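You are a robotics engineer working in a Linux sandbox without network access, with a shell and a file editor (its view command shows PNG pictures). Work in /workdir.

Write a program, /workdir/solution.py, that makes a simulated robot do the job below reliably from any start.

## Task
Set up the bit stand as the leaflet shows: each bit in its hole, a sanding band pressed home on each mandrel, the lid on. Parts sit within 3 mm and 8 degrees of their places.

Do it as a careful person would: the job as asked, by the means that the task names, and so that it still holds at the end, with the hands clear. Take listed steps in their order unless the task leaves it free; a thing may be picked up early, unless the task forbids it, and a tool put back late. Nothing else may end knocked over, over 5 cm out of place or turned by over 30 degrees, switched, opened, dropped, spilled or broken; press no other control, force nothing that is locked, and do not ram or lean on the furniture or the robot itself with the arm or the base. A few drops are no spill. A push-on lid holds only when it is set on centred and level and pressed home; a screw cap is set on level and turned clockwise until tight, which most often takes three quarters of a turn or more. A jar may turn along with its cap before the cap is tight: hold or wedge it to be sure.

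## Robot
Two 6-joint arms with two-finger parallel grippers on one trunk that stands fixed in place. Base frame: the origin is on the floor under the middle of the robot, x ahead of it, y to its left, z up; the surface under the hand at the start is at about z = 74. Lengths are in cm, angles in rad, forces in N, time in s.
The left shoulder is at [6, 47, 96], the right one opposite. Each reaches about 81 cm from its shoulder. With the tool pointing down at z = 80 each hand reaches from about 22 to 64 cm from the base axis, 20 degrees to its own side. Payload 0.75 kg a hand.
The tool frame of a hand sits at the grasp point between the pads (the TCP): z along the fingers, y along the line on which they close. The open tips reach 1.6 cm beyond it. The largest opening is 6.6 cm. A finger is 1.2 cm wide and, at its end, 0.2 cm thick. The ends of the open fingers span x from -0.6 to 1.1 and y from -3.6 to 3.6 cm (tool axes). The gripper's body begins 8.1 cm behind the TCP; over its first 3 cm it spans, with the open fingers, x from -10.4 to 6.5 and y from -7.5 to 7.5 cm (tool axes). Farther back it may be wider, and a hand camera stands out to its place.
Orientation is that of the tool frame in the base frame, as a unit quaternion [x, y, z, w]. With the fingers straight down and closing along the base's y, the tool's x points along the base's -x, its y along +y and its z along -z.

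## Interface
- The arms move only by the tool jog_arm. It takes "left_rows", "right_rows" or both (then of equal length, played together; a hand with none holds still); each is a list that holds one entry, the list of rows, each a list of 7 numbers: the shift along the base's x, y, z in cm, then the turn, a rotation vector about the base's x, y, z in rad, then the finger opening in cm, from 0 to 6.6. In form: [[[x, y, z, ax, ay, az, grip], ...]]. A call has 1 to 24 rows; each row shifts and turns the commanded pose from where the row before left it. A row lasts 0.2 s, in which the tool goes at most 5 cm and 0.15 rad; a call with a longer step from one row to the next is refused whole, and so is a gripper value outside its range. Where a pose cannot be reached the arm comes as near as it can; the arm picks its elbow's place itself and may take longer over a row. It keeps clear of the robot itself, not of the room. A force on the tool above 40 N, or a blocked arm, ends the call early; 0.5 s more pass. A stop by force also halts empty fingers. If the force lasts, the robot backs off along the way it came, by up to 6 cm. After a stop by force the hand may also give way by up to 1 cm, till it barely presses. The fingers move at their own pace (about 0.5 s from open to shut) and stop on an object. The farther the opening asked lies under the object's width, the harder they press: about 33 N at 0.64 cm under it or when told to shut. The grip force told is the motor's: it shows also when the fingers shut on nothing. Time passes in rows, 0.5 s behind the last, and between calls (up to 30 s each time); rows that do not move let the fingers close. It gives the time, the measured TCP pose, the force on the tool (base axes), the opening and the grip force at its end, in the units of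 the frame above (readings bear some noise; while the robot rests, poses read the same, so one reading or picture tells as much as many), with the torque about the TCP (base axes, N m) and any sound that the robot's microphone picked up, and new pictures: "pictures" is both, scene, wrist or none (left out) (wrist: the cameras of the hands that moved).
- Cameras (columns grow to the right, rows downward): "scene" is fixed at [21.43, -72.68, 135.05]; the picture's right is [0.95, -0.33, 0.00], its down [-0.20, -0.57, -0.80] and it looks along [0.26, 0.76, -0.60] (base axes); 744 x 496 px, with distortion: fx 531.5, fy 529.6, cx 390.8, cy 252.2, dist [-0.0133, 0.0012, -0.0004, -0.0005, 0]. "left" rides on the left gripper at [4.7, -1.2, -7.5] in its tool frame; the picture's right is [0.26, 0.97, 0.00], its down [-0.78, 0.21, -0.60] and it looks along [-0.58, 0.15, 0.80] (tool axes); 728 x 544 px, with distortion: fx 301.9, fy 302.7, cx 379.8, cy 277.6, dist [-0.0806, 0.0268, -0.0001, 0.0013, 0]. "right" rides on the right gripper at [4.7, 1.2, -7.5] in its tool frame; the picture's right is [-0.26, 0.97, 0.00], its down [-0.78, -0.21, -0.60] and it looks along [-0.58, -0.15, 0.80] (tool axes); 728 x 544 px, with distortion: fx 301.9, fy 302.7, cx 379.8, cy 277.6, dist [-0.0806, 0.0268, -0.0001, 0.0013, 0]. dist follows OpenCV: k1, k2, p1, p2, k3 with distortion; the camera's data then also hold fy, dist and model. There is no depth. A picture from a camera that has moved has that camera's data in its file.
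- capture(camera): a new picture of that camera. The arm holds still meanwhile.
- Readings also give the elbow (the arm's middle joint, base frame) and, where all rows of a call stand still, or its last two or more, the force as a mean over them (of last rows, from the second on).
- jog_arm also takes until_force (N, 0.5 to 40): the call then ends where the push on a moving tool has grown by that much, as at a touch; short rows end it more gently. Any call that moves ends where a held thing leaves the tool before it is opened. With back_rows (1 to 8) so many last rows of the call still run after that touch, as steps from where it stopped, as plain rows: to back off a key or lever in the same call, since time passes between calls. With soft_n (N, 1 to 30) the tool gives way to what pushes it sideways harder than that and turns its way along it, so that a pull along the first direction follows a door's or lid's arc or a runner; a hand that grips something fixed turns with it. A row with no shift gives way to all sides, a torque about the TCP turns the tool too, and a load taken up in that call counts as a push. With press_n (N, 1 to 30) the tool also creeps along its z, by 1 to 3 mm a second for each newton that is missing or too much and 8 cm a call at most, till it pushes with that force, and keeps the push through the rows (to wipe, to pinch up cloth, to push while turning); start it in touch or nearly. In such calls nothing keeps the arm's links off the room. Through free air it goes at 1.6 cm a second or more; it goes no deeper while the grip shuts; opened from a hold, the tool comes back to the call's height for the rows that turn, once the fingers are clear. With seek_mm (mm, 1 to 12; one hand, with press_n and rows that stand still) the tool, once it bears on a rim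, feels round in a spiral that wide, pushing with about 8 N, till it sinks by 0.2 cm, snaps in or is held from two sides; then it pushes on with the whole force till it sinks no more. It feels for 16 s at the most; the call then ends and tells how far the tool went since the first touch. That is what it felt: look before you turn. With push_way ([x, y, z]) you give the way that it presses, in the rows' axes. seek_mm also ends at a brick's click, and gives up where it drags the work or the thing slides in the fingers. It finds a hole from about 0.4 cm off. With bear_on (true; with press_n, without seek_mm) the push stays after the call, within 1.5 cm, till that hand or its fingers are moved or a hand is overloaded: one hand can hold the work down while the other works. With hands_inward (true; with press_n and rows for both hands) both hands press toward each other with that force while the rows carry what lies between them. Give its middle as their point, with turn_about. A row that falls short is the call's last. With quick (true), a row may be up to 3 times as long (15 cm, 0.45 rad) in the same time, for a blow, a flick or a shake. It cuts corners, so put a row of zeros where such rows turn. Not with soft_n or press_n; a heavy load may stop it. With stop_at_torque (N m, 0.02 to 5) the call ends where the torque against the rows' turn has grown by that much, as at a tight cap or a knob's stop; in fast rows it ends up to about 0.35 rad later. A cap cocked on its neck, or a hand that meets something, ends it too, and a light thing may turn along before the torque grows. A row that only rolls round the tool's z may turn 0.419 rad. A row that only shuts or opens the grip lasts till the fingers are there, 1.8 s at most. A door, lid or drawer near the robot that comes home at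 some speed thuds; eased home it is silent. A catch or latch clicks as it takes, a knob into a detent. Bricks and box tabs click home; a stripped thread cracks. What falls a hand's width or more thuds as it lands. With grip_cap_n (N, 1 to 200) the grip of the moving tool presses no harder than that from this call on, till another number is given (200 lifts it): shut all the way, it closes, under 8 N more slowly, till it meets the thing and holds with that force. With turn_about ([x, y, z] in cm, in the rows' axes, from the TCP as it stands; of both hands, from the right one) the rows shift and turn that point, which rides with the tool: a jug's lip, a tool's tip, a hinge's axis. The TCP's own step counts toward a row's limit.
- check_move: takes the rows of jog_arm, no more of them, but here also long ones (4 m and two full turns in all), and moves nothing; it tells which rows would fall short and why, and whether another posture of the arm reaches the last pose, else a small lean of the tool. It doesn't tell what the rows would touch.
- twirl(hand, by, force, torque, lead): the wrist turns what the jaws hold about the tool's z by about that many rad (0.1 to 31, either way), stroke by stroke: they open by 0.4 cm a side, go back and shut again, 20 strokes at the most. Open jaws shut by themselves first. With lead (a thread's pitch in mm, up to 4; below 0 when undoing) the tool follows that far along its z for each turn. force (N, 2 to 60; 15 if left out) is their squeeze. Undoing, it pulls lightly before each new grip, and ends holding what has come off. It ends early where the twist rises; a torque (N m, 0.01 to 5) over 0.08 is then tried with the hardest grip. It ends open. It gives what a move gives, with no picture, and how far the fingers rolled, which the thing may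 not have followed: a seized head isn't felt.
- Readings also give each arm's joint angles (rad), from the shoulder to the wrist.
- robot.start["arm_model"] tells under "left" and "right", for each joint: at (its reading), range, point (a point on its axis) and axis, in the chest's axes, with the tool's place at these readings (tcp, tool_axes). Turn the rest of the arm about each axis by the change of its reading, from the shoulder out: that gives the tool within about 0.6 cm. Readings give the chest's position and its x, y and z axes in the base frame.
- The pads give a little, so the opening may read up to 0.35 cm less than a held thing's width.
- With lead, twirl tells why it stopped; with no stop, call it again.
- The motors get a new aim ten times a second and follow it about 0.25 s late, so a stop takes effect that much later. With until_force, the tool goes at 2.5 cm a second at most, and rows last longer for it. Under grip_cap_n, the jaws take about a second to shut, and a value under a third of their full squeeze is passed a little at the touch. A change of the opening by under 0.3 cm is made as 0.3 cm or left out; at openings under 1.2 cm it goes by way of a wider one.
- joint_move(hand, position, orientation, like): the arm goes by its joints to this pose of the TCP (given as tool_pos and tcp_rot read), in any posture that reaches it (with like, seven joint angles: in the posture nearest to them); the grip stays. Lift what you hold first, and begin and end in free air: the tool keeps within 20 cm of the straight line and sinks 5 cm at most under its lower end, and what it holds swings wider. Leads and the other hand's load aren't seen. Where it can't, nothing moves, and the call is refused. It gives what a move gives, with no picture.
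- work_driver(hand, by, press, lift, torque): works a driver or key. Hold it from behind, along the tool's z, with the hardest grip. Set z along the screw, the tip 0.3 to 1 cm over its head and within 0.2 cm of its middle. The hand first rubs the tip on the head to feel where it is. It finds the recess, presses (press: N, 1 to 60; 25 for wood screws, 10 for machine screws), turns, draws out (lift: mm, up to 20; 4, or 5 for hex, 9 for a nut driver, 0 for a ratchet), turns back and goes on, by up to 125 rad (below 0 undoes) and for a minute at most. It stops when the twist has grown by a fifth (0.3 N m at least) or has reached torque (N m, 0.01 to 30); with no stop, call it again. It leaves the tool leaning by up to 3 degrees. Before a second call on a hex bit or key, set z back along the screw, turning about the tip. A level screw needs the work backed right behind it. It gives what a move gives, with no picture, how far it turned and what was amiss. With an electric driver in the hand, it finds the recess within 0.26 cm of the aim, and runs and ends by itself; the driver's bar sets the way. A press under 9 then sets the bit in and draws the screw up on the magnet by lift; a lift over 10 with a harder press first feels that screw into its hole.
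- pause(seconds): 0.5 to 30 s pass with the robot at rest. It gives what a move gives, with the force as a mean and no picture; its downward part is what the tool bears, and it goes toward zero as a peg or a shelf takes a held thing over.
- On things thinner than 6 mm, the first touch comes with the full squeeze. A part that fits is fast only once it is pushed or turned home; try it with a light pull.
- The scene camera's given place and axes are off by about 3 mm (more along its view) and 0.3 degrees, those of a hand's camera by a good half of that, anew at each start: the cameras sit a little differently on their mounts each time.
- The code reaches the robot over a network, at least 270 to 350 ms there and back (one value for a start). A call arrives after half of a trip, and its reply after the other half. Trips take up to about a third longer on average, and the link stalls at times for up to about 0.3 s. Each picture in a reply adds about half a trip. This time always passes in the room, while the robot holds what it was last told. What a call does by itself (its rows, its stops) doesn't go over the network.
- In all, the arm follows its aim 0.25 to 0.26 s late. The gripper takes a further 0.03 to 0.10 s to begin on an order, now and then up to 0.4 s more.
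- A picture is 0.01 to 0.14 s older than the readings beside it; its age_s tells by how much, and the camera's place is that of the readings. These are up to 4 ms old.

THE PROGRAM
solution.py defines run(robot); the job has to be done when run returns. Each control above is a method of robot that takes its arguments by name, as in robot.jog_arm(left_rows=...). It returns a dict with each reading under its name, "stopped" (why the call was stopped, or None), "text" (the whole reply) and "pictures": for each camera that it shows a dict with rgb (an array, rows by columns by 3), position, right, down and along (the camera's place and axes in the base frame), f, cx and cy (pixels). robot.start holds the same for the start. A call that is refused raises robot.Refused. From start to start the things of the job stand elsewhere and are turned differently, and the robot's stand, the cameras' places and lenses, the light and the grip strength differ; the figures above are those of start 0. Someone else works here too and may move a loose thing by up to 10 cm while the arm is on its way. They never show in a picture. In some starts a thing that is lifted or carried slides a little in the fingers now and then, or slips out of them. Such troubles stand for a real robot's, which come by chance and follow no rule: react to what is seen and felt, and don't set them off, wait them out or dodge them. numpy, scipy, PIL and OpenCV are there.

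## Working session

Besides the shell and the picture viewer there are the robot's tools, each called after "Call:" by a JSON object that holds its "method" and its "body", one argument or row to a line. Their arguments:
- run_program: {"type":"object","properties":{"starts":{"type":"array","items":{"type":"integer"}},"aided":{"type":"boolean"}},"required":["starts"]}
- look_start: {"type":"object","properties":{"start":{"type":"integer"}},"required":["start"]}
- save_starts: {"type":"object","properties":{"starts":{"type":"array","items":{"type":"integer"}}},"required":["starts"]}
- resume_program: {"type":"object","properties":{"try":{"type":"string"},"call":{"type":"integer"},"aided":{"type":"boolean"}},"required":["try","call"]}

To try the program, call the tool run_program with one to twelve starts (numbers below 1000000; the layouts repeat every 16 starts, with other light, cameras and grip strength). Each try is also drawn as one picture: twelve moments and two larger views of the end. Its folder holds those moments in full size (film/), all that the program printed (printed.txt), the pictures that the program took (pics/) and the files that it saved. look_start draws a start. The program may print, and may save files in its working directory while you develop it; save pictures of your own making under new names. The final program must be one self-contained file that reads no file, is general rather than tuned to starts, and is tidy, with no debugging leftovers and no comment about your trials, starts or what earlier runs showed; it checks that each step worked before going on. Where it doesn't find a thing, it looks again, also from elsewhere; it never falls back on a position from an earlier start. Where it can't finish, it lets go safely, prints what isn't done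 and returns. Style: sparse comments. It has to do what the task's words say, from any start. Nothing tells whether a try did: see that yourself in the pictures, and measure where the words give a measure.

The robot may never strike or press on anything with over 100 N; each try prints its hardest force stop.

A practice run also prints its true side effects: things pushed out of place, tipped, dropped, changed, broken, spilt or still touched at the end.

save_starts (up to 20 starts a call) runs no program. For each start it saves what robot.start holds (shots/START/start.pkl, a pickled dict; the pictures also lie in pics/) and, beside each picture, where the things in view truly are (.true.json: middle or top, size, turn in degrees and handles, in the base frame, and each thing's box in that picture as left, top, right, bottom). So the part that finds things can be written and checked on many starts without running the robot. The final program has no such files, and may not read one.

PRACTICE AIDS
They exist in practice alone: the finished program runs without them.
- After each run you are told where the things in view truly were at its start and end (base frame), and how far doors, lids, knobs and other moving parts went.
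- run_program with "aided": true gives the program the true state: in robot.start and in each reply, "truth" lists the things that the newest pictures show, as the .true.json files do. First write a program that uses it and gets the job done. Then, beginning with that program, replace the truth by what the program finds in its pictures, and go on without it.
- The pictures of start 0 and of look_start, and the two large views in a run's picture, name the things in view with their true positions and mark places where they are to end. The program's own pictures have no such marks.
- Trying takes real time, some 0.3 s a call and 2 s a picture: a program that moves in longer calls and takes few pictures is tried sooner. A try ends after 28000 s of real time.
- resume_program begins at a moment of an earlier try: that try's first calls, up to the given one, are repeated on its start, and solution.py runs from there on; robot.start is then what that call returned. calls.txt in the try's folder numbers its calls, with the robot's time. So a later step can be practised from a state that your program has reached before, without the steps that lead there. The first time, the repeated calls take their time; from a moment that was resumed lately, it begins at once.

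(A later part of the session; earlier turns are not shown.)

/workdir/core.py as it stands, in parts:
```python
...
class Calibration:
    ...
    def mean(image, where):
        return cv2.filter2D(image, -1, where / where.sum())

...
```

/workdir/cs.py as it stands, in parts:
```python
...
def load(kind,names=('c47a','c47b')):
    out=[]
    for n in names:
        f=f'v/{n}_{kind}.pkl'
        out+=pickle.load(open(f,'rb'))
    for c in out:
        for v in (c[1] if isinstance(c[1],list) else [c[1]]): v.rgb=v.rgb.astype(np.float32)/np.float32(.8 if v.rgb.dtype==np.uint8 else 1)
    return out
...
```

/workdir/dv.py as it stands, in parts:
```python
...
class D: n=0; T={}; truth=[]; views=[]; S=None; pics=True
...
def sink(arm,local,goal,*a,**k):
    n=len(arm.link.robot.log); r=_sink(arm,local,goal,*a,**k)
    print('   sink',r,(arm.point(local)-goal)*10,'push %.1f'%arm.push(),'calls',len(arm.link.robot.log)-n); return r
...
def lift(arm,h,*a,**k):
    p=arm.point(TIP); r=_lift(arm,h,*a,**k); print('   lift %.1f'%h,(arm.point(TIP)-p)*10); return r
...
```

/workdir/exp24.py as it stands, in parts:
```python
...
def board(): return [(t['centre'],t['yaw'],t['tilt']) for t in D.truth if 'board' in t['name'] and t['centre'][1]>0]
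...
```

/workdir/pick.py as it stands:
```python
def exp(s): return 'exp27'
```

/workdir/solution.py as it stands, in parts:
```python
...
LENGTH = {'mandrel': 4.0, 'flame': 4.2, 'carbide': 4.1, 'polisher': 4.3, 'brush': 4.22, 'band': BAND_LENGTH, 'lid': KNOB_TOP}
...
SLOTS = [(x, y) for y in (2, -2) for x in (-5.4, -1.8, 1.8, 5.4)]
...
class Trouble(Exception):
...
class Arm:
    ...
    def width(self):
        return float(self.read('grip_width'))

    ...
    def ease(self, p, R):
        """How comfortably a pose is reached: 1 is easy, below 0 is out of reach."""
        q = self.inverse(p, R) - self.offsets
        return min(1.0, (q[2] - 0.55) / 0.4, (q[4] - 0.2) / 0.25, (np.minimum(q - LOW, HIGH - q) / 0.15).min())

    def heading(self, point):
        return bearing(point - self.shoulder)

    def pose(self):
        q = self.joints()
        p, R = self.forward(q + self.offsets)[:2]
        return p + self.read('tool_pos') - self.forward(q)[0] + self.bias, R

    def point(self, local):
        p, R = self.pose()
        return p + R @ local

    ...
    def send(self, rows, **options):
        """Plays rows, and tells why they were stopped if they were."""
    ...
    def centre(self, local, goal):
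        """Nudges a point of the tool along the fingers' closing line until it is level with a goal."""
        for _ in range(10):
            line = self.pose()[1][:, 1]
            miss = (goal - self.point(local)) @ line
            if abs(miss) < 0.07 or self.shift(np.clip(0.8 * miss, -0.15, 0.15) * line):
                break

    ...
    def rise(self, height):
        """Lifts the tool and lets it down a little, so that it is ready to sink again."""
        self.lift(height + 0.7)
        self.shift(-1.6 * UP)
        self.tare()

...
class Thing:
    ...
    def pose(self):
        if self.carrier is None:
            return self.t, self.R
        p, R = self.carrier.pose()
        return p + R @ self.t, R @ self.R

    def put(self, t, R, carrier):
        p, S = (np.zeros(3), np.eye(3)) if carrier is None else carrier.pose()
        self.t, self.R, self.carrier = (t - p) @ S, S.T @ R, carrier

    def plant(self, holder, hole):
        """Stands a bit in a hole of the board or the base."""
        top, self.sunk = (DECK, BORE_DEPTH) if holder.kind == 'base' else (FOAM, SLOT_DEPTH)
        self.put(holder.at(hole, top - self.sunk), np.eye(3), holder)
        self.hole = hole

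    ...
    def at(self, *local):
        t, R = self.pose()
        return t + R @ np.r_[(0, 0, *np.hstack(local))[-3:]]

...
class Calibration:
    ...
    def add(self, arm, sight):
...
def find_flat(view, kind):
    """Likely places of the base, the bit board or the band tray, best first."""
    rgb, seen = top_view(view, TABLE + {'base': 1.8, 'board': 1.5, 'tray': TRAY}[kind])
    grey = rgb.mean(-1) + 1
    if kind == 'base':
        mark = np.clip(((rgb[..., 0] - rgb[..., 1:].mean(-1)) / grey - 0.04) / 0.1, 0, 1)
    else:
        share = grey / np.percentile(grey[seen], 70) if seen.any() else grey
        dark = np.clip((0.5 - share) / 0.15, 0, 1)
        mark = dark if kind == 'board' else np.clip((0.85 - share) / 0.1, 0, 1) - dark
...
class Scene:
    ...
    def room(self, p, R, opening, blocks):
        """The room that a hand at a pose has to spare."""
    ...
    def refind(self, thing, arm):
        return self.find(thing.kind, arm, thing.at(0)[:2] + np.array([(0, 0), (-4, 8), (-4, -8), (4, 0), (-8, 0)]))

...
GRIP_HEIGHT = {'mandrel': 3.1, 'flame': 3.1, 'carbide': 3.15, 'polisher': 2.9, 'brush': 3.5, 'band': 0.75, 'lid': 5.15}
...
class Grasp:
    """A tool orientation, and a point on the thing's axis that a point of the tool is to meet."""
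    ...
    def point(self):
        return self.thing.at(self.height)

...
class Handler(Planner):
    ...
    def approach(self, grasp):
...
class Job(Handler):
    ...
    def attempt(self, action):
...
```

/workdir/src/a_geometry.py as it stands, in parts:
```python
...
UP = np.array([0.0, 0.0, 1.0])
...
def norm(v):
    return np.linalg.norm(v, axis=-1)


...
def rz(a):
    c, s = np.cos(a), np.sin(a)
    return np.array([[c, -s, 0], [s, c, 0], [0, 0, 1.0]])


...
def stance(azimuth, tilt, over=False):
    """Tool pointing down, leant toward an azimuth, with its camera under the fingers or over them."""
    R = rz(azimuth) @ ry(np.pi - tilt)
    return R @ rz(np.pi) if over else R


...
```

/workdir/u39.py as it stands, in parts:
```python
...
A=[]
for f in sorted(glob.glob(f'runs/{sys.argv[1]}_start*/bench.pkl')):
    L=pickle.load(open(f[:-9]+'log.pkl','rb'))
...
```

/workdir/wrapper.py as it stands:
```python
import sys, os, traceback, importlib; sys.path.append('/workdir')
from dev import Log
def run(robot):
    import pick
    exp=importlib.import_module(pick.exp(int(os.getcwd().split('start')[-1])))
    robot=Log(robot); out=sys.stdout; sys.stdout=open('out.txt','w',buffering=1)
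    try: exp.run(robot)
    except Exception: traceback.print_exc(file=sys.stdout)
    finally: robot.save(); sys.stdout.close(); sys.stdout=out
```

```bash
cd /workdir && cat > exp28.py <<'E'
from dv import *
import os
SL=np.array(SLOTS)
def state(S,at):
    T=S.link.reply['truth']; B=[t for t in T if t['name']=='bit board']; bits=[t for t in T if t['size'][0]<2 and t['size'][2]>3]
    if not B or not bits: raise Trouble('no truth')
    b=min(bits,key=lambda t:norm(np.array(t['centre'])-at)); a=np.radians(B[0]['yaw']); d=np.array(b['centre'])-B[0]['centre']
    rel=np.array([d[0]*np.cos(a)+d[1]*np.sin(a),d[1]*np.cos(a)-d[0]*np.sin(a)]); e=rel-SL[norm(SL-rel).argmin()]
    return dict(e=e,z=d[2],tilt=b['tilt'],board=np.array(B[0]['centre']),yaw=B[0]['yaw'],btilt=B[0]['tilt'],at=np.array(b['centre']),w=S.left.width(),wedged=norm(e)>0.245 or b['tilt']>8)
def rows(arm,*ws,cap=None):
    arm.grip=ws[-1]; arm.send([[0,0,0,0,0,0,w] for w in ws],grip_cap_n=cap); return arm.width()
FIRST={'cap12':lambda a:rows(a,0,0,0,cap=12),'step':lambda a:rows(a,1.3,0.95,0.62,0.3,cap=200),
       'near12':lambda a:(rows(a,1.1,cap=200),rows(a,0,0,0,cap=12)),'near4':lambda a:(rows(a,1.1,cap=200),rows(a,0,0,0,cap=4))}
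def run(robot):
    D.pics=False; D.cap=99999; robot.save=lambda:None
    S=D.S=Job(robot); S.search=lambda *a:None; S.attempt(S.calibrate); S.attempt(S.survey); arm=S.left
    rng=np.random.default_rng(int(os.getcwd().split('start')[-1])); out=[]; t0=time.time()
    bits=[t for t in S.things if t.kind in ('flame','carbide','mandrel')]; dead=set(); visit=0
    while time.time()-t0<1250 and len(dead)<6:
        alive=[b for b in bits if b not in dead]; p=np.array([1 if b.kind=='mandrel' else 3. for b in alive]); bit=alive[rng.choice(len(alive),p=p/p.sum())]; visit+=1
        blocks=S.blocks([bit]); tilt=rng.choice([0.55,0.72,0.72])
        for _ in range(60):
            g=Grasp(arm,bit,stance(arm.heading(bit.at(0))+rng.uniform(-1,1),tilt),GRIP_HEIGHT[bit.kind],[0.42,0,1.55],2.0,0)
            if min(arm.ease(g.p()+h*UP,g.R()) for h in (0,4))>0.2 and S.room(g.p(),g.R(),2.0,blocks)>0.05: break
        else: continue
        s0=None; sunk=bit.sunk; L=LENGTH[bit.kind]
        try:
            S.unrest=0.2; S.approach(g); s0=state(S,bit.at(L/2)); off=bit.at(L/2)-s0['at']; s=s0; bt,bR=S.board.pose(); bit.sunk=0
            if s0['wedged']: dead.add(bit); raise Trouble('was wedged')
            def follow(): bit.put(s['at']+off-L/2*UP,np.eye(3),None)
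            for block in range(5):
                dh=rng.choice([-0.4,-0.2,0,0.25,0.5]); x=rng.choice([0.2,0.42,0.62]); g.height=GRIP_HEIGHT[bit.kind]+dh; g.on_tool[0]=x
                for n in range(8):
                    follow(); R=arm.pose()[1]
                    if n==0 or norm(((arm.point(g.on_tool)-g.point())@R)[[0,2]])>0.25:
                        arm.rise(1.4); arm.sink(g.on_tool,g.point(),step=0.3); s=state(S,s['at']); follow()
                    if n%2==0: arm.centre(g.on_tool,g.point()+rng.uniform(-.15,.15)*R[:,1])
                    p,R=arm.pose(); a=s=state(S,s['at']); follow()
                    c=(bit.at(0)-p)@R; u=R[2]; hh=(1.55-c[2])/u[2]; cross=c+hh*u
                    first=rng.choice(list(FIRST)); second=rng.choice([200,24]); FIRST[first](arm); m=state(S,s['at']); rows(arm,0,cap=int(second)); b=state(S,m['at']); rows(arm,2.0,cap=200); s=state(S,b['at'])
                    out.append(dict(kind=bit.kind,visit=visit,dh=dh,x=x,h=hh,cross=cross,R=R,first=str(first),second=second,a=a,m=m,b=b,s=s,n=n,call=len(robot.log)))
                    del robot.log[1:]
                    if s['wedged']:
                        for k in range(3):
                            follow(); arm.rise(1.4); arm.sink(g.on_tool,g.point(),step=0.3); rows(arm,0,cap=12); rows(arm,2.0,cap=200); s=state(S,s['at']); out[-1]['stays']=k+1
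                            if not s['wedged']: out[-1]['stays']=k; break
                        else: dead.add(bit); raise Trouble('wedged')
                    if norm(s['board']-s0['board'])>3 or abs(s['yaw']-s0['yaw'])>20: raise Trouble('drift')
        except Trouble as e: print('TROUBLE',e)
        rows(arm,2.0,cap=200); arm.lift(4); bit.plant(S.board,bit.hole)
        try:
            if s0:
                s=state(S,bit.at(2)); S.board.put(bt+(s['board']-s0['board'])*[1,1,0],rz(np.radians(s['yaw']-s0['yaw']))@bR,None)
            else: S.refind(S.board,arm)
        except Trouble as e: print('TROUBLE2',e)
        pickle.dump(out,open('bench.pkl','wb'))
E
echo "def exp(s): return 'exp28'" > pick.py; cp wrapper.py solution.py; grep -n "^def norm" -A3 src/a_geometry.py
```

```text
19:def norm(v):
20-    return np.linalg.norm(v, axis=-1)
21-
22-
```

Call:
{"method": "run_program", "body": {
  "starts": [0,1,2,3,4,5,6,7,8,9,10,11],
  "aided": true
}}

```text
start 0: the program ran to its end; ended at 3662 s after 2737 calls; force stops 0; side effects: none; picture: runs/066_start0/film.png
truly, at the start (base frame, cm): bit stand base middle [51.6, 4.8, 75.3], turned 120.0 degrees; ceramic flame bit middle [51.1, 24.9, 77.1], turned -92.0 degrees; carbide barrel bit middle [47.3, 32.2, 77.0], turned -92.0 degrees; silicone polisher bit middle [46.9, 21.5, 77.2], turned -92.0 degrees; nylon brush bit middle [51.1, 28.5, 77.1], turned -92.0 degrees; band mandrel middle [47.2, 28.6, 77.0], turned -92.0 degrees; band mandrel middle [47.1, 25.0, 77.0], turned -92.0 degrees; band mandrel middle [51.3, 32.1, 77.0], turned -92.0 degrees; band mandrel middle [50.9, 21.3, 77.0], turned -92.0 degrees; bit stand lid middle [49.9, -31.1, 77.7], turned -84.0 degrees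; brown sanding band middle [47.4, -9.2, 74.4], turned -19.0 degrees; yellow sanding band middle [56.0, -18.5, 74.4], turned 22.0 degrees; pink sanding band middle [39.5, -38.1, 75.2], turned 148.0 degrees; blue sanding band middle [63.1, -10.9, 74.4], turned -5.0 degrees; bit board middle [49.1, 26.8, 75.2], turned -92.0 degrees; band board middle [46.9, -31.4, 74.6], turned -84.0 degrees
truly, at the end (base frame, cm): bit stand base middle [51.6, 4.8, 75.3], turned 120.0 degrees; carbide barrel bit middle [52.3, 32.7, 77.0], turned 175.0 degrees; silicone polisher bit middle [55.4, 22.4, 77.1], turned -21.0 degrees; nylon brush bit middle [57.2, 30.4, 77.1], turned 174.0 degrees; band mandrel middle [53.4, 29.3, 77.0], turned -53.0 degrees; band mandrel middle [54.4, 25.9, 77.0], turned -22.0 degrees; band mandrel middle [59.3, 23.6, 77.0], turned -45.0 degrees; bit stand lid middle [49.9, -31.1, 77.7], turned -84.0 degrees; brown sanding band middle [47.4, -9.2, 74.4], turned -19.0 degrees; pink sanding band middle [39.5, -38.1, 75.2], turned 148.0 degrees; bit board middle [55.8, 28.2, 75.2], turned -73.0 degrees; band board middle [46.9, -31.4, 74.6], turned -84.0 degrees; bit stand leaflet middle [76.1, -3.7, 87.3], turned -89.0 degrees

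start 1: the program ran to its end; ended at 3489 s after 2581 calls; force stops 1, the hardest at 40 N; side effects: none; picture: runs/066_start1/film.png
truly, at the start (base frame, cm): bit stand base middle [45.7, 3.4, 75.3], turned 119.0 degrees; ceramic flame bit middle [52.6, 30.5, 77.1], turned -84.0 degrees; carbide barrel bit middle [47.8, 37.2, 77.0], turned -84.0 degrees; silicone polisher bit middle [48.9, 26.5, 77.2], turned -84.0 degrees; nylon brush bit middle [52.1, 34.1, 77.1], turned -84.0 degrees; band mandrel middle [48.2, 33.6, 77.0], turned -84.0 degrees; band mandrel middle [48.6, 30.1, 77.0], turned -84.0 degrees; band mandrel middle [51.8, 37.6, 77.0], turned -84.0 degrees; band mandrel middle [53.0, 26.9, 77.0], turned -84.0 degrees; bit stand lid middle [53.6, -24.8, 77.7], turned 75.0 degrees; brown sanding band middle [57.4, -7.3, 74.4], turned 48.0 degrees; yellow sanding band middle [45.9, -9.4, 74.4], turned 26.0 degrees; pink sanding band middle [33.9, -7.6, 74.4], turned -2.0 degrees; blue sanding band middle [30.9, -34.2, 74.4], turned -70.0 degrees; band board middle [51.0, -21.8, 74.6], turned -90.0 degrees; bit board middle [50.4, 32.1, 75.2], turned -84.0 degrees
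truly, at the end (base frame, cm): bit stand base middle [45.7, 3.4, 75.3], turned 119.0 degrees; ceramic flame bit middle [55.9, 19.8, 77.1], turned 67.0 degrees; carbide barrel bit middle [49.7, 25.8, 77.0], turned -37.0 degrees; silicone polisher bit middle [52.7, 15.4, 77.1], turned -131.0 degrees; nylon brush bit middle [54.5, 23.4, 77.1], turned -51.0 degrees; band mandrel middle [50.6, 22.3, 77.0], turned -67.0 degrees; band mandrel middle [51.6, 18.8, 77.0], turned -65.0 degrees; band mandrel middle [53.4, 26.8, 77.0], turned -52.0 degrees; band mandrel middle [56.5, 16.5, 77.0], turned -33.0 degrees; bit stand lid middle [53.6, -24.8, 77.7], turned 75.0 degrees; brown sanding band middle [57.4, -7.3, 74.4], turned 48.0 degrees; yellow sanding band middle [45.9, -9.4, 74.4], turned 26.0 degrees; pink sanding band middle [33.9, -7.6, 74.4], turned -2.0 degrees; blue sanding band middle [30.9, -34.2, 74.4], turned -70.0 degrees; bit board middle [53.0, 21.2, 75.2], turned -74.0 degrees; band board middle [51.0, -21.8, 74.6], turned -90.0 degrees

start 2: the program ran to its end; ended at 3799 s after 2932 calls; force stops 0; side effects: none; picture: runs/066_start2/film.png
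truly, at the start (base frame, cm): bit stand base middle [53.4, 8.6, 75.3], turned -123.0 degrees; ceramic flame bit middle [56.7, 31.0, 77.1], turned -91.0 degrees; carbide barrel bit middle [52.8, 38.3, 77.0], turned -91.0 degrees; silicone polisher bit middle [52.6, 27.5, 77.2], turned -91.0 degrees; nylon brush bit middle [56.7, 34.6, 77.1], turned -91.0 degrees; band mandrel middle [52.8, 34.7, 77.0], turned -91.0 degrees; band mandrel middle [52.7, 31.1, 77.0], turned -91.0 degrees; band mandrel middle [56.8, 38.2, 77.0], turned -91.0 degrees; band mandrel middle [56.6, 27.4, 77.0], turned -91.0 degrees; bit stand lid middle [60.1, -15.4, 77.7], turned 64.0 degrees; brown sanding band middle [39.1, -13.8, 74.4], turned -52.0 degrees; yellow sanding band middle [48.4, -38.5, 74.4], turned -68.0 degrees; pink sanding band middle [48.7, -18.6, 75.2], turned 170.0 degrees; blue sanding band middle [36.2, -7.1, 74.4], turned 115.0 degrees; band board middle [56.0, -21.8, 74.6], turned -90.0 degrees; bit board middle [54.7, 32.8, 75.2], turned -91.0 degrees
truly, at the end (base frame, cm): bit stand base middle [53.4, 8.6, 75.3], turned -123.0 degrees; ceramic flame bit middle [67.5, 29.5, 77.1], turned -141.0 degrees; carbide barrel bit middle [71.4, 36.7, 77.0], turned -174.0 degrees; silicone polisher bit middle [62.3, 30.8, 77.2], turned 177.0 degrees; nylon brush bit middle [70.6, 31.4, 77.1], turned -140.0 degrees; band mandrel middle [68.3, 34.8, 77.0], turned -140.0 degrees; band mandrel middle [65.4, 32.8, 77.0], turned 145.0 degrees; band mandrel middle [73.6, 33.4, 77.0], turned -170.0 degrees; band mandrel middle [64.5, 27.6, 77.0], turned -144.0 degrees; bit stand lid middle [60.1, -15.4, 77.7], turned 64.0 degrees; brown sanding band middle [39.1, -13.8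, 74.4], turned -52.0 degrees; yellow sanding band middle [48.4, -38.5, 74.4], turned -68.0 degrees; pink sanding band middle [48.7, -18.6, 75.2], turned 170.0 degrees; blue sanding band middle [36.2, -7.1, 74.4], turned 115.0 degrees; bit board middle [68.0, 32.1, 75.2], turned -147.0 degrees; band board middle [56.0, -21.8, 74.6], turned -90.0 degrees

start 3: the program ran to its end; ended at 3711 s after 2885 calls; force stops 0; side effects: none; picture: runs/066_start3/film.png
truly, at the start (base frame, cm): bit stand base middle [50.9, 5.3, 75.3], turned -91.0 degrees; ceramic flame bit middle [52.2, 24.4, 77.1], turned -106.0 degrees; carbide barrel bit middle [50.4, 32.4, 77.0], turned -106.0 degrees; silicone polisher bit middle [47.4, 22.0, 77.2], turned -106.0 degrees; nylon brush bit middle [53.2, 27.9, 77.1], turned -106.0 degrees; band mandrel middle [49.4, 28.9, 77.0], turned -106.0 degrees; band mandrel middle [48.4, 25.4, 77.0], turned -106.0 degrees; band mandrel middle [54.2, 31.3, 77.0], turned -106.0 degrees; band mandrel middle [51.3, 20.9, 77.0], turned -106.0 degrees; bit stand lid middle [53.9, -20.9, 77.7], turned 61.0 degrees; brown sanding band middle [55.2, -40.5, 74.4], turned 70.0 degrees; yellow sanding band middle [41.3, 0.1, 74.4], turned -133.0 degrees; pink sanding band middle [44.5, -7.6, 74.4], turned -68.0 degrees; blue sanding band middle [50.3, -36.0, 74.4], turned 80.0 degrees; band board middle [50.1, -25.3, 74.6], turned -95.0 degrees; bit board middle [50.8, 26.6, 75.2], turned -106.0 degrees
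truly, at the end (base frame, cm): bit stand base middle [50.8, 5.1, 75.3], turned -92.0 degrees; ceramic flame bit middle [61.9, 21.4, 77.1], turned -86.0 degrees; carbide barrel bit middle [57.9, 28.6, 77.0], turned -34.0 degrees; silicone polisher bit middle [58.0, 17.8, 77.2], turned -82.0 degrees; nylon brush bit middle [61.9, 25.0, 77.1], turned -101.0 degrees; band mandrel middle [58.1, 25.2, 76.9], turned -83.0 degrees; band mandrel middle [57.9, 21.4, 77.0], turned -131.0 degrees; band mandrel middle [61.9, 28.7, 77.0], turned -106.0 degrees; band mandrel middle [62.0, 17.8, 77.0], turned -43.0 degrees; bit stand lid middle [53.9, -20.9, 77.7], turned 61.0 degrees; brown sanding band middle [55.2, -40.5, 74.4], turned 70.0 degrees; yellow sanding band middle [41.3, 0.1, 74.4], turned -133.0 degrees; pink sanding band middle [44.5, -7.6, 74.4], turned -68.0 degrees; blue sanding band middle [50.3, -36.0, 74.4], turned 80.0 degrees; bit board middle [59.9, 23.2, 75.2], turned -90.0 degrees; band board middle [50.1, -25.3, 74.6], turned -95.0 degrees

start 4: the program ran to its end; ended at 3852 s after 2832 calls; force stops 1, the hardest at 40 N; side effects: none; picture: runs/066_start4/film.png
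truly, at the start (base frame, cm): bit stand base middle [51.6, 6.6, 75.3], turned -157.0 degrees; ceramic flame bit middle [53.8, 29.4, 77.1], turned -104.0 degrees; carbide barrel bit middle [51.6, 37.3, 77.0], turned -104.0 degrees; silicone polisher bit middle [49.0, 26.9, 77.2], turned -104.0 degrees; nylon brush bit middle [54.6, 32.9, 77.1], turned -104.0 degrees; band mandrel middle [50.8, 33.8, 77.0], turned -104.0 degrees; band mandrel middle [49.9, 30.3, 77.0], turned -104.0 degrees; band mandrel middle [55.5, 36.3, 77.0], turned -104.0 degrees; band mandrel middle [52.9, 25.9, 77.0], turned -104.0 degrees; bit stand lid middle [52.2, -27.1, 77.7], turned -91.0 degrees; brown sanding band middle [51.0, -6.4, 74.4], turned 117.0 degrees; yellow sanding band middle [47.1, -12.9, 74.4], turned -86.0 degrees; pink sanding band middle [32.2, -5.5, 74.4], turned -166.0 degrees; blue sanding band middle [36.6, -5.9, 74.4], turned -120.0 degrees; bit board middle [52.3, 31.6, 75.2], turned -104.0 degrees; bit stand leaflet middle [76.8, 9.4, 87.3], turned -93.0 degrees
truly, at the end (base frame, cm): bit stand base middle [51.6, 6.6, 75.3], turned -157.0 degrees; ceramic flame bit middle [63.8, 31.5, 77.1], turned -126.0 degrees; carbide barrel bit middle [61.6, 39.4, 77.0], turned 9.0 degrees; silicone polisher bit middle [59.2, 28.9, 77.2], turned -48.0 degrees; nylon brush bit middle [64.7, 35.1, 77.1], turned -99.0 degrees; band mandrel middle [60.7, 35.9, 77.0], turned -155.0 degrees; band mandrel middle [59.9, 32.4, 77.0], turned -78.0 degrees; band mandrel middle [62.7, 27.9, 76.9], turned -170.0 degrees; bit stand lid middle [52.2, -27.1, 77.7], turned -91.0 degrees; brown sanding band middle [51.0, -6.4, 74.4], turned 117.0 degrees; yellow sanding band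 middle [47.1, -12.9, 74.4], turned -86.0 degrees; pink sanding band middle [32.2, -5.5, 74.4], turned -166.0 degrees; blue sanding band middle [36.6, -5.9, 74.4], turned -120.0 degrees; bit board middle [62.3, 33.7, 75.2], turned -103.0 degrees; band board middle [49.2, -27.1, 74.6], turned -91.0 degrees; bit stand leaflet middle [78.2, 9.0, 87.3], turned -96.0 degrees

start 5: the program ran to its end; ended at 3786 s after 2736 calls; force stops 1, the hardest at 40 N; side effects: none; picture: runs/066_start5/film.png
truly, at the start (base frame, cm): bit stand base middle [48.2, 2.4, 75.3], turned -34.0 degrees; ceramic flame bit middle [52.9, 24.8, 77.1], turned -81.0 degrees; carbide barrel bit middle [47.7, 31.3, 77.0], turned -81.0 degrees; silicone polisher bit middle [49.5, 20.7, 77.2], turned -81.0 degrees; nylon brush bit middle [52.2, 28.4, 77.1], turned -81.0 degrees; band mandrel middle [48.3, 27.7, 77.0], turned -81.0 degrees; band mandrel middle [48.9, 24.2, 77.0], turned -81.0 degrees; band mandrel middle [51.7, 31.9, 77.0], turned -81.0 degrees; band mandrel middle [53.5, 21.3, 77.0], turned -81.0 degrees; bit stand lid middle [52.7, -32.0, 77.7], turned -97.0 degrees; brown sanding band middle [35.3, -10.2, 74.4], turned 22.0 degrees; yellow sanding band middle [52.7, -19.7, 75.2], turned 103.0 degrees; pink sanding band middle [42.8, -21.1, 75.2], turned -142.0 degrees; blue sanding band middle [48.8, -11.1, 74.4], turned 46.0 degrees; bit board middle [50.6, 26.3, 75.2], turned -81.0 degrees; band board middle [48.8, -27.6, 74.6], turned -85.0 degrees
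truly, at the end (base frame, cm): bit stand base middle [48.2, 2.4, 75.3], turned -34.0 degrees; ceramic flame bit middle [60.6, 30.4, 77.1], turned 106.0 degrees; carbide barrel bit middle [55.4, 36.6, 77.0], turned -102.0 degrees; silicone polisher bit middle [57.5, 26.1, 77.2], turned -86.0 degrees; nylon brush bit middle [60.0, 33.8, 77.1], turned -102.0 degrees; band mandrel middle [56.0, 33.2, 77.0], turned -89.0 degrees; band mandrel middle [56.8, 29.6, 77.0], turned -111.0 degrees; band mandrel middle [48.9, 35.1, 74.4], turned -8.0 degrees; band mandrel middle [61.1, 17.9, 74.4], turned -142.0 degrees; bit stand lid middle [52.7, -32.0, 77.7], turned -97.0 degrees; brown sanding band middle [35.3, -10.2, 74.4], turned 22.0 degrees; yellow sanding band middle [52.7, -19.7, 75.2], turned 103.0 degrees; pink sanding band middle [42.8, -21.1, 75.2], turned -142.0 degrees; blue sanding band middle [48.8, -11.1, 74.4], turned 46.0 degrees; bit board middle [58.4, 31.8, 75.2], turned -79.0 degrees; band board middle [48.8, -27.6, 74.6], turned -85.0 degrees

start 6: the program ran to its end; ended at 3153 s after 2319 calls; force stops 0; side effects: none; picture: runs/066_start6/film.png
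truly, at the start (base frame, cm): bit stand base middle [48.1, 2.4, 75.3], turned 8.0 degrees; ceramic flame bit middle [51.7, 25.7, 77.1], turned -81.0 degrees; carbide barrel bit middle [46.6, 32.2, 77.0], turned -81.0 degrees; silicone polisher bit middle [48.2, 21.5, 77.2], turned -81.0 degrees; nylon brush bit middle [51.0, 29.3, 77.1], turned -81.0 degrees; band mandrel middle [47.1, 28.6, 77.0], turned -81.0 degrees; band mandrel middle [47.7, 25.0, 77.0], turned -81.0 degrees; band mandrel middle [50.5, 32.8, 77.0], turned -81.0 degrees; band mandrel middle [52.2, 22.1, 77.0], turned -81.0 degrees; bit stand lid middle [53.3, -26.4, 77.7], turned -88.0 degrees; brown sanding band middle [43.1, -39.6, 74.4], turned 111.0 degrees; yellow sanding band middle [46.9, -17.7, 75.2], turned -7.0 degrees; pink sanding band middle [43.2, -16.0, 74.6], turned -2.0 degrees; blue sanding band middle [51.4, -11.8, 74.4], turned 26.0 degrees; band board middle [50.3, -26.5, 74.6], turned -88.0 degrees; bit board middle [49.4, 27.1, 75.2], turned -81.0 degrees
truly, at the end (base frame, cm): bit stand base middle [48.1, 2.4, 75.3], turned 8.0 degrees; ceramic flame bit middle [61.9, 29.7, 77.1], turned 144.0 degrees; carbide barrel bit middle [56.1, 35.8, 76.9], turned -9.0 degrees; silicone polisher bit middle [59.1, 25.1, 77.2], turned -19.0 degrees; nylon brush bit middle [60.9, 33.2, 77.1], turned -39.0 degrees; band mandrel middle [57.0, 32.1, 77.0], turned -128.0 degrees; band mandrel middle [58.1, 28.7, 77.0], turned -93.0 degrees; band mandrel middle [59.9, 36.9, 77.0], turned 41.0 degrees; band mandrel middle [62.7, 26.5, 76.9], turned -70.0 degrees; bit stand lid middle [53.3, -26.4, 77.7], turned -88.0 degrees; brown sanding band middle [43.1, -39.6, 74.4], turned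 111.0 degrees; yellow sanding band middle [46.9, -17.7, 75.2], turned -7.0 degrees; pink sanding band middle [43.2, -16.0, 74.6], turned -2.0 degrees; blue sanding band middle [51.4, -11.8, 74.4], turned 26.0 degrees; bit board middle [59.4, 30.9, 75.2], turned -73.0 degrees; band board middle [50.3, -26.5, 74.6], turned -88.0 degrees

start 7: the program ran to its end; ended at 3534 s after 2635 calls; force stops 3, the hardest at 40 N; side effects: none; picture: runs/066_start7/film.png
truly, at the start (base frame, cm): bit stand base middle [46.6, 13.7, 75.3], turned 139.0 degrees; ceramic flame bit middle [51.3, 33.9, 77.1], turned -97.0 degrees; carbide barrel bit middle [48.1, 41.5, 77.0], turned -97.0 degrees; silicone polisher bit middle [46.8, 30.9, 77.2], turned -97.0 degrees; nylon brush bit middle [51.7, 37.6, 77.1], turned -97.0 degrees; band mandrel middle [47.7, 38.0, 77.0], turned -97.0 degrees; band mandrel middle [47.3, 34.4, 77.0], turned -97.0 degrees; band mandrel middle [52.1, 41.1, 77.0], turned -97.0 degrees; band mandrel middle [50.9, 30.4, 77.0], turned -97.0 degrees; bit stand lid middle [53.4, -22.2, 77.7], turned -62.0 degrees; brown sanding band middle [58.0, 7.2, 74.4], turned -76.0 degrees; yellow sanding band middle [50.2, -1.1, 74.4], turned -91.0 degrees; pink sanding band middle [50.4, 1.8, 74.4], turned 8.0 degrees; blue sanding band middle [54.5, 0.8, 74.4], turned -159.0 degrees; bit board middle [49.5, 35.9, 75.2], turned -97.0 degrees; band board middle [48.7, -17.1, 74.6], turned -92.0 degrees
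truly, at the end (base frame, cm): bit stand base middle [46.6, 13.7, 75.3], turned 139.0 degrees; ceramic flame bit middle [61.4, 35.4, 77.1], turned -33.0 degrees; carbide barrel bit middle [61.7, 43.7, 77.0], turned -175.0 degrees; silicone polisher bit middle [56.2, 34.3, 77.2], turned -156.0 degrees; nylon brush bit middle [63.2, 38.6, 77.1], turned -54.0 degrees; band mandrel middle [59.7, 40.5, 77.0], turned -112.0 degrees; band mandrel middle [57.9, 37.5, 77.0], turned -148.0 degrees; band mandrel middle [65.0, 41.7, 77.0], turned -115.0 degrees; band mandrel middle [59.7, 32.3, 77.0], turned -113.0 degrees; bit stand lid middle [53.4, -22.2, 77.7], turned -62.0 degrees; brown sanding band middle [58.0, 7.2, 74.4], turned -76.0 degrees; yellow sanding band middle [50.2, -1.1, 74.4], turned -91.0 degrees; pink sanding band middle [50.4, 1.8, 74.4], turned 8.0 degrees; blue sanding band middle [54.5, 0.8, 74.4], turned -159.0 degrees; bit board middle [60.6, 38.0, 75.2], turned -120.0 degrees; bit stand leaflet middle [75.7, 15.2, 87.3], turned -104.0 degrees

start 8: the program ran to its end; ended at 3626 s after 2675 calls; force stops 1, the hardest at 40 N; side effects: none; picture: runs/066_start8/film.png
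truly, at the start (base frame, cm): bit stand base middle [51.9, 15.9, 75.3], turned 145.0 degrees; ceramic flame bit middle [55.0, 34.8, 77.1], turned -96.0 degrees; silicone polisher bit middle [50.6, 31.7, 77.2], turned -96.0 degrees; nylon brush bit middle [55.4, 38.4, 77.1], turned -96.0 degrees; band mandrel middle [51.4, 38.8, 77.0], turned -96.0 degrees; band mandrel middle [51.1, 35.2, 77.0], turned -96.0 degrees; band mandrel middle [55.8, 42.0, 77.0], turned -96.0 degrees; band mandrel middle [54.7, 31.2, 77.0], turned -96.0 degrees; bit stand lid middle [54.1, -13.8, 77.7], turned 72.0 degrees; brown sanding band middle [55.3, 4.1, 74.4], turned 74.0 degrees; yellow sanding band middle [43.3, -1.4, 74.4], turned 123.0 degrees; pink sanding band middle [46.0, -19.2, 75.2], turned -109.0 degrees; blue sanding band middle [49.8, 0.1, 74.4], turned -86.0 degrees; band board middle [51.0, -16.8, 74.6], turned -90.0 degrees; bit board middle [53.2, 36.8, 75.2], turned -96.0 degrees
truly, at the end (base frame, cm): bit stand base middle [51.9, 15.9, 75.3], turned 145.0 degrees; ceramic flame bit middle [64.7, 36.5, 77.1], turned -84.0 degrees; carbide barrel bit middle [68.4, 43.5, 76.9], turned -174.0 degrees; silicone polisher bit middle [59.3, 38.1, 77.1], turned -156.0 degrees; nylon brush bit middle [67.5, 38.5, 77.1], turned -140.0 degrees; band mandrel middle [65.3, 42.0, 77.0], turned 172.0 degrees; band mandrel middle [62.3, 40.0, 77.0], turned -175.0 degrees; band mandrel middle [70.3, 40.4, 76.9], turned -94.0 degrees; bit stand lid middle [54.1, -13.8, 77.7], turned 72.0 degrees; brown sanding band middle [55.3, 4.1, 74.4], turned 74.0 degrees; yellow sanding band middle [43.3, -1.4, 74.4], turned 123.0 degrees; pink sanding band middle [46.0, -19.2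, 75.2], turned -109.0 degrees; blue sanding band middle [49.8, 0.1, 74.4], turned -86.0 degrees; bit board middle [64.9, 39.2, 75.2], turned -148.0 degrees; bit stand leaflet middle [76.6, 12.9, 87.3], turned -88.0 degrees; band board middle [51.0, -16.8, 74.6], turned -90.0 degrees

start 9: the program ran to its end; ended at 3348 s after 2435 calls; force stops 1, the hardest at 40 N; side effects: none; picture: runs/066_start9/film.png
truly, at the start (base frame, cm): bit stand base middle [51.7, 1.0, 75.3], turned -164.0 degrees; ceramic flame bit middle [52.8, 24.9, 77.1], turned -92.0 degrees; carbide barrel bit middle [49.0, 32.2, 77.0], turned -92.0 degrees; silicone polisher bit middle [48.6, 21.5, 77.2], turned -92.0 degrees; nylon brush bit middle [52.8, 28.5, 77.1], turned -92.0 degrees; band mandrel middle [48.9, 28.6, 77.0], turned -92.0 degrees; band mandrel middle [48.8, 25.0, 77.0], turned -92.0 degrees; band mandrel middle [53.0, 32.1, 77.0], turned -92.0 degrees; band mandrel middle [52.7, 21.3, 77.0], turned -92.0 degrees; bit stand lid middle [53.6, -27.5, 77.7], turned -89.0 degrees; brown sanding band middle [60.0, -14.3, 74.4], turned 28.0 degrees; yellow sanding band middle [40.6, 16.8, 74.4], turned 99.0 degrees; pink sanding band middle [63.4, -33.1, 74.4], turned 139.0 degrees; blue sanding band middle [55.2, -8.6, 74.4], turned 145.0 degrees; band board middle [50.6, -27.5, 74.6], turned -89.0 degrees; bit board middle [50.8, 26.8, 75.2], turned -92.0 degrees
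truly, at the end (base frame, cm): bit stand base middle [51.7, 1.0, 75.3], turned -164.0 degrees; ceramic flame bit middle [61.1, 21.5, 77.1], turned -7.0 degrees; carbide barrel bit middle [57.0, 28.7, 77.0], turned 68.0 degrees; silicone polisher bit middle [57.1, 17.8, 77.1], turned 157.0 degrees; nylon brush bit middle [61.0, 25.0, 77.1], turned -169.0 degrees; band mandrel middle [56.8, 25.2, 76.9], turned -125.0 degrees; band mandrel middle [57.0, 21.4, 77.0], turned -99.0 degrees; band mandrel middle [61.0, 28.6, 77.0], turned 5.0 degrees; band mandrel middle [61.1, 17.9, 77.0], turned 146.0 degrees; bit stand lid middle [53.6, -27.5, 77.7], turned -89.0 degrees; brown sanding band middle [60.0, -14.3, 74.4], turned 28.0 degrees; yellow sanding band middle [40.6, 16.8, 74.4], turned 99.0 degrees; pink sanding band middle [63.4, -33.1, 74.4], turned 139.0 degrees; blue sanding band middle [55.2, -8.6, 74.4], turned 145.0 degrees; bit board middle [59.0, 23.2, 75.2], turned -89.0 degrees; band board middle [50.6, -27.5, 74.6], turned -89.0 degrees

start 10: the program ran to its end; ended at 2829 s after 2122 calls; force stops 1, the hardest at 40 N; side effects: none; picture: runs/066_start10/film.png
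truly, at the start (base frame, cm): bit stand base middle [51.6, 4.3, 75.3], turned 58.0 degrees; ceramic flame bit middle [52.3, 25.6, 77.1], turned -89.0 degrees; silicone polisher bit middle [48.3, 22.0, 77.2], turned -89.0 degrees; nylon brush bit middle [52.2, 29.3, 77.1], turned -89.0 degrees; band mandrel middle [48.2, 29.1, 77.0], turned -89.0 degrees; band mandrel middle [48.3, 25.5, 77.0], turned -89.0 degrees; band mandrel middle [52.1, 32.8, 77.0], turned -89.0 degrees; band mandrel middle [52.4, 22.0, 77.0], turned -89.0 degrees; bit stand lid middle [47.1, -33.0, 77.6], turned 179.0 degrees; brown sanding band middle [42.1, -11.3, 74.4], turned 123.0 degrees; yellow sanding band middle [37.8, -18.7, 74.4], turned -124.0 degrees; pink sanding band middle [57.2, -7.3, 74.4], turned -80.0 degrees; blue sanding band middle [41.0, -2.6, 74.4], turned -77.0 degrees; bit board middle [50.3, 27.4, 75.2], turned -89.0 degrees; band board middle [52.2, -26.8, 74.6], turned -94.0 degrees; bit stand leaflet middle [74.2, 4.6, 87.3], turned -93.0 degrees
truly, at the end (base frame, cm): bit stand base middle [51.6, 4.3, 75.3], turned 58.0 degrees; ceramic flame bit middle [57.9, 26.6, 77.1], turned -116.0 degrees; silicone polisher bit middle [53.2, 23.5, 77.1], turned -102.0 degrees; nylon brush bit middle [57.9, 30.3, 77.1], turned -12.0 degrees; band mandrel middle [54.0, 30.6, 77.0], turned -73.0 degrees; band mandrel middle [53.5, 27.0, 77.0], turned -102.0 degrees; band mandrel middle [57.2, 23.1, 77.0], turned -89.0 degrees; bit stand lid middle [47.1, -33.0, 77.6], turned 179.0 degrees; yellow sanding band middle [37.8, -18.7, 74.4], turned -124.0 degrees; pink sanding band middle [57.2, -7.3, 74.4], turned -80.0 degrees; blue sanding band middle [41.0, -2.6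, 74.4], turned -77.0 degrees; bit board middle [55.7, 28.7, 75.2], turned -96.0 degrees; band board middle [52.2, -26.8, 74.6], turned -94.0 degrees; bit stand leaflet middle [74.2, 4.6, 87.3], turned -93.0 degrees; order board middle [44.5, -27.0, 48.3], turned -90.0 degrees; press-on nail case middle [37.3, -27.0, 49.5], turned 0.0 degrees

start 11: the program ran to its end; ended at 3427 s after 2690 calls; force stops 0; side effects: none; picture: runs/066_start11/film.png
truly, at the start (base frame, cm): bit stand base middle [46.8, 11.3, 75.3], turned -92.0 degrees; ceramic flame bit middle [53.0, 29.8, 77.1], turned -81.0 degrees; carbide barrel bit middle [47.9, 36.3, 77.0], turned -81.0 degrees; silicone polisher bit middle [49.6, 25.6, 77.2], turned -81.0 degrees; nylon brush bit middle [52.4, 33.4, 77.1], turned -81.0 degrees; band mandrel middle [48.5, 32.7, 77.0], turned -81.0 degrees; band mandrel middle [49.1, 29.2, 77.0], turned -81.0 degrees; band mandrel middle [51.9, 36.9, 77.0], turned -81.0 degrees; band mandrel middle [53.6, 26.2, 77.0], turned -81.0 degrees; bit stand lid middle [53.2, -27.9, 77.7], turned 77.0 degrees; brown sanding band middle [50.3, -6.4, 74.4], turned -155.0 degrees; yellow sanding band middle [55.5, 13.3, 74.4], turned 96.0 degrees; pink sanding band middle [46.9, -6.3, 74.4], turned -55.0 degrees; blue sanding band middle [45.5, -12.9, 74.4], turned -23.0 degrees; bit board middle [50.8, 31.2, 75.2], turned -81.0 degrees; band board middle [48.7, -26.3, 74.6], turned -89.0 degrees
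truly, at the end (base frame, cm): bit stand base middle [46.8, 11.3, 75.3], turned -92.0 degrees; ceramic flame bit middle [61.9, 23.5, 77.1], turned -131.0 degrees; carbide barrel bit middle [56.3, 29.4, 76.9], turned -81.0 degrees; silicone polisher bit middle [58.7, 19.0, 77.2], turned -133.0 degrees; nylon brush bit middle [61.2, 27.0, 77.1], turned -42.0 degrees; band mandrel middle [57.0, 26.3, 76.9], turned -75.0 degrees; band mandrel middle [58.0, 22.6, 77.0], turned -68.0 degrees; band mandrel middle [60.3, 30.4, 77.0], turned -71.0 degrees; band mandrel middle [62.6, 20.0, 77.0], turned -85.0 degrees; bit stand lid middle [53.2, -27.9, 77.7], turned 77.0 degrees; brown sanding band middle [50.3, -6.4, 74.4], turned -155.0 degrees; pink sanding band middle [46.9, -6.3, 74.4], turned -55.0 degrees; blue sanding band middle [45.5, -12.9, 74.4], turned -23.0 degrees; bit board middle [59.5, 24.8, 75.2], turned -78.0 degrees; band board middle [48.7, -26.3, 74.6], turned -89.0 degrees; bit stand leaflet middle [75.3, 9.4, 87.3], turned -99.0 degrees
```

```bash
cd /workdir && cp cores/core059.py solution.py && cat > u40.py <<'E'
import pickle,glob,sys,numpy as np
np.set_printoptions(precision=2,suppress=True,linewidth=200)
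from core import GRIP_HEIGHT
A=[]
for f in sorted(glob.glob(f'runs/{sys.argv[1]}_start*/bench.pkl')):
    for r in pickle.load(open(f,'rb')):
        R=r['R']; h=R[:,2]*[1,1,0]; h/=np.linalg.norm(h); F=np.c_[h,np.cross([0,0,1],h),[0,0,1]]
        r['run']=f[5:-10]; r['d1']=(r['m']['at']-r['a']['at'])@F; r['d2']=(r['b']['at']-r['m']['at'])@F; r['T']=np.arccos(-R[2,2])
        r['ang']=45-abs((np.degrees(np.arctan2(R[1,1],R[0,1]))-r['a']['yaw'])%90-45); r['H']=r['h']-GRIP_HEIGHT[r['kind']]
        r['e1']=abs(r['d1'][0])>0.4 or r['m']['w']<0.25; r['e2']=not r['e1'] and (abs(r['d2'][0])>0.4 or r['b']['w']<0.25); r['e']=r['e1'] or r['e2']; r['W']=r['s']['wedged']; r['S']=r.get('stays',0)>0
        A.append(r)
def show(tag,B):
    if B: print(f"{tag}: {len(B)} e1 {sum(r['e1'] for r in B)} e2 {sum(r['e2'] for r in B)} ({100*np.mean([r['e'] for r in B]):.0f}%) fwd {sum(r['e'] and r['d1'][0]+r['d2'][0]>0.3 for r in B)} back {sum(r['e'] and r['d1'][0]+r['d2'][0]<-0.3 for r in B)} wedged {sum(r['W'] for r in B)} stays {sum(r['S'] for r in B)} dead {sum(r.get('stays',0)>2 for r in B)}")
if __name__=='__main__':
    show('all',A)
    for key in ('kind','first','second','dh','x'):
        for v in sorted({r[key] for r in A}): show(f'{key}={v}',[r for r in A if r[key]==v])
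    for lo in (0.4,0.64): show(f'T {lo}',[r for r in A if lo<=r['T']<lo+0.24])
    for lo in range(0,45,9): show(f'ang {lo}',[r for r in A if lo<=r['ang']<lo+9])
    for k in ('mandrel','flame','carbide'):
        print(k,'rows H, cols cross x',np.arange(-.1,.9,.2))
        for lo in np.arange(-0.7,0.7,0.2):
            print('  %.1f'%lo,' '.join('%3d/%-3d'%(sum(r['e'] for r in B),len(B)) for x in np.arange(-.1,.9,.2) for B in [[r for r in A if r['kind']==k and lo<=r['H']<lo+.2 and x<=r['cross'][0]<x+.2]]))
E
python u40.py 066
```

```text
all: 2106 e1 127 e2 48 (8%) fwd 119 back 23 wedged 41 stays 21 dead 13
kind=carbide: 441 e1 30 e2 10 (9%) fwd 24 back 13 wedged 10 stays 5 dead 5
kind=flame: 472 e1 39 e2 15 (11%) fwd 34 back 2 wedged 9 stays 6 dead 2
kind=mandrel: 1193 e1 58 e2 23 (7%) fwd 61 back 8 wedged 22 stays 10 dead 6
first=cap12: 543 e1 34 e2 10 (8%) fwd 33 back 5 wedged 17 stays 7 dead 3
first=near12: 488 e1 27 e2 5 (7%) fwd 16 back 8 wedged 9 stays 6 dead 4
first=near4: 545 e1 37 e2 13 (9%) fwd 38 back 6 wedged 8 stays 4 dead 2
first=step: 530 e1 29 e2 20 (9%) fwd 32 back 4 wedged 7 stays 4 dead 4
second=24: 1093 e1 58 e2 32 (8%) fwd 64 back 13 wedged 29 stays 14 dead 9
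second=200: 1013 e1 69 e2 16 (8%) fwd 55 back 10 wedged 12 stays 7 dead 4
dh=-0.4: 426 e1 19 e2 8 (6%) fwd 11 back 5 wedged 4 stays 2 dead 2
dh=-0.2: 459 e1 15 e2 7 (5%) fwd 18 back 1 wedged 6 stays 2 dead 0
dh=0.0: 336 e1 17 e2 2 (6%) fwd 17 back 1 wedged 7 stays 5 dead 5
dh=0.25: 428 e1 38 e2 11 (11%) fwd 35 back 10 wedged 12 stays 6 dead 4
dh=0.5: 457 e1 38 e2 20 (13%) fwd 38 back 6 wedged 12 stays 6 dead 2
x=0.2: 705 e1 49 e2 17 (9%) fwd 46 back 4 wedged 16 stays 7 dead 5
x=0.42: 678 e1 40 e2 15 (8%) fwd 40 back 4 wedged 15 stays 11 dead 6
x=0.62: 723 e1 38 e2 16 (7%) fwd 33 back 15 wedged 10 stays 3 dead 2
T 0.4: 141 e1 2 e2 4 (4%) fwd 4 back 2 wedged 1 stays 0 dead 0
T 0.64: 1698 e1 90 e2 30 (7%) fwd 84 back 17 wedged 33 stays 17 dead 12
ang 0: 478 e1 35 e2 16 (11%) fwd 32 back 5 wedged 9 stays 4 dead 3
ang 9: 623 e1 23 e2 8 (5%) fwd 20 back 4 wedged 10 stays 4 dead 2
ang 18: 555 e1 31 e2 8 (7%) fwd 32 back 4 wedged 11 stays 4 dead 2
ang 27: 276 e1 17 e2 12 (11%) fwd 15 back 8 wedged 6 stays 5 dead 3
ang 36: 174 e1 21 e2 4 (14%) fwd 20 back 2 wedged 5 stays 4 dead 3
mandrel rows H, cols cross x [-0.1  0.1  0.3  0.5  0.7]
  -0.7   0/2     0/24    1/49    0/16    0/8  
  -0.5   1/24    1/68    2/61    0/43    1/15 
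  -0.3   3/29    3/41    2/61    0/45    0/4  
  -0.1   1/24    4/38    0/26    1/39    0/6  
  0.1   7/43    3/42    5/66    2/42    1/10 
  0.3   4/34    6/70    6/55    4/46    1/8  
  0.5   1/18    5/28    1/18    1/10    0/0  
flame rows H, cols cross x [-0.1  0.1  0.3  0.5  0.7]
  -0.7   2/2     4/17    2/21    0/10    0/4  
  -0.5   2/8     0/29    0/35    0/21    1/5  
  -0.3   0/13    2/30    4/25    2/26    0/0  
  -0.1   0/17    2/20    3/23    1/13    0/1  
  0.1   0/9     0/13    3/19    4/22    0/4  
  0.3   2/6     1/13    1/11    6/21    0/4  
  0.5   1/3     3/3     1/1     2/8     0/0  
carbide rows H, cols cross x [-0.1  0.1  0.3  0.5  0.7]
  -0.7   0/1     0/4     0/11    1/10    0/3  
  -0.5   1/10    2/24    0/37    0/6     0/1  
  -0.3   1/13    1/32    1/27    1/18    0/1  
  -0.1   1/9     7/17    0/16    0/22    1/8  
  0.1   0/8     3/19    1/13    1/15    2/8  
  0.3   3/13    4/28    1/15    1/8     0/0  
  0.5   0/6     1/9     1/10    0/2     0/0  
```

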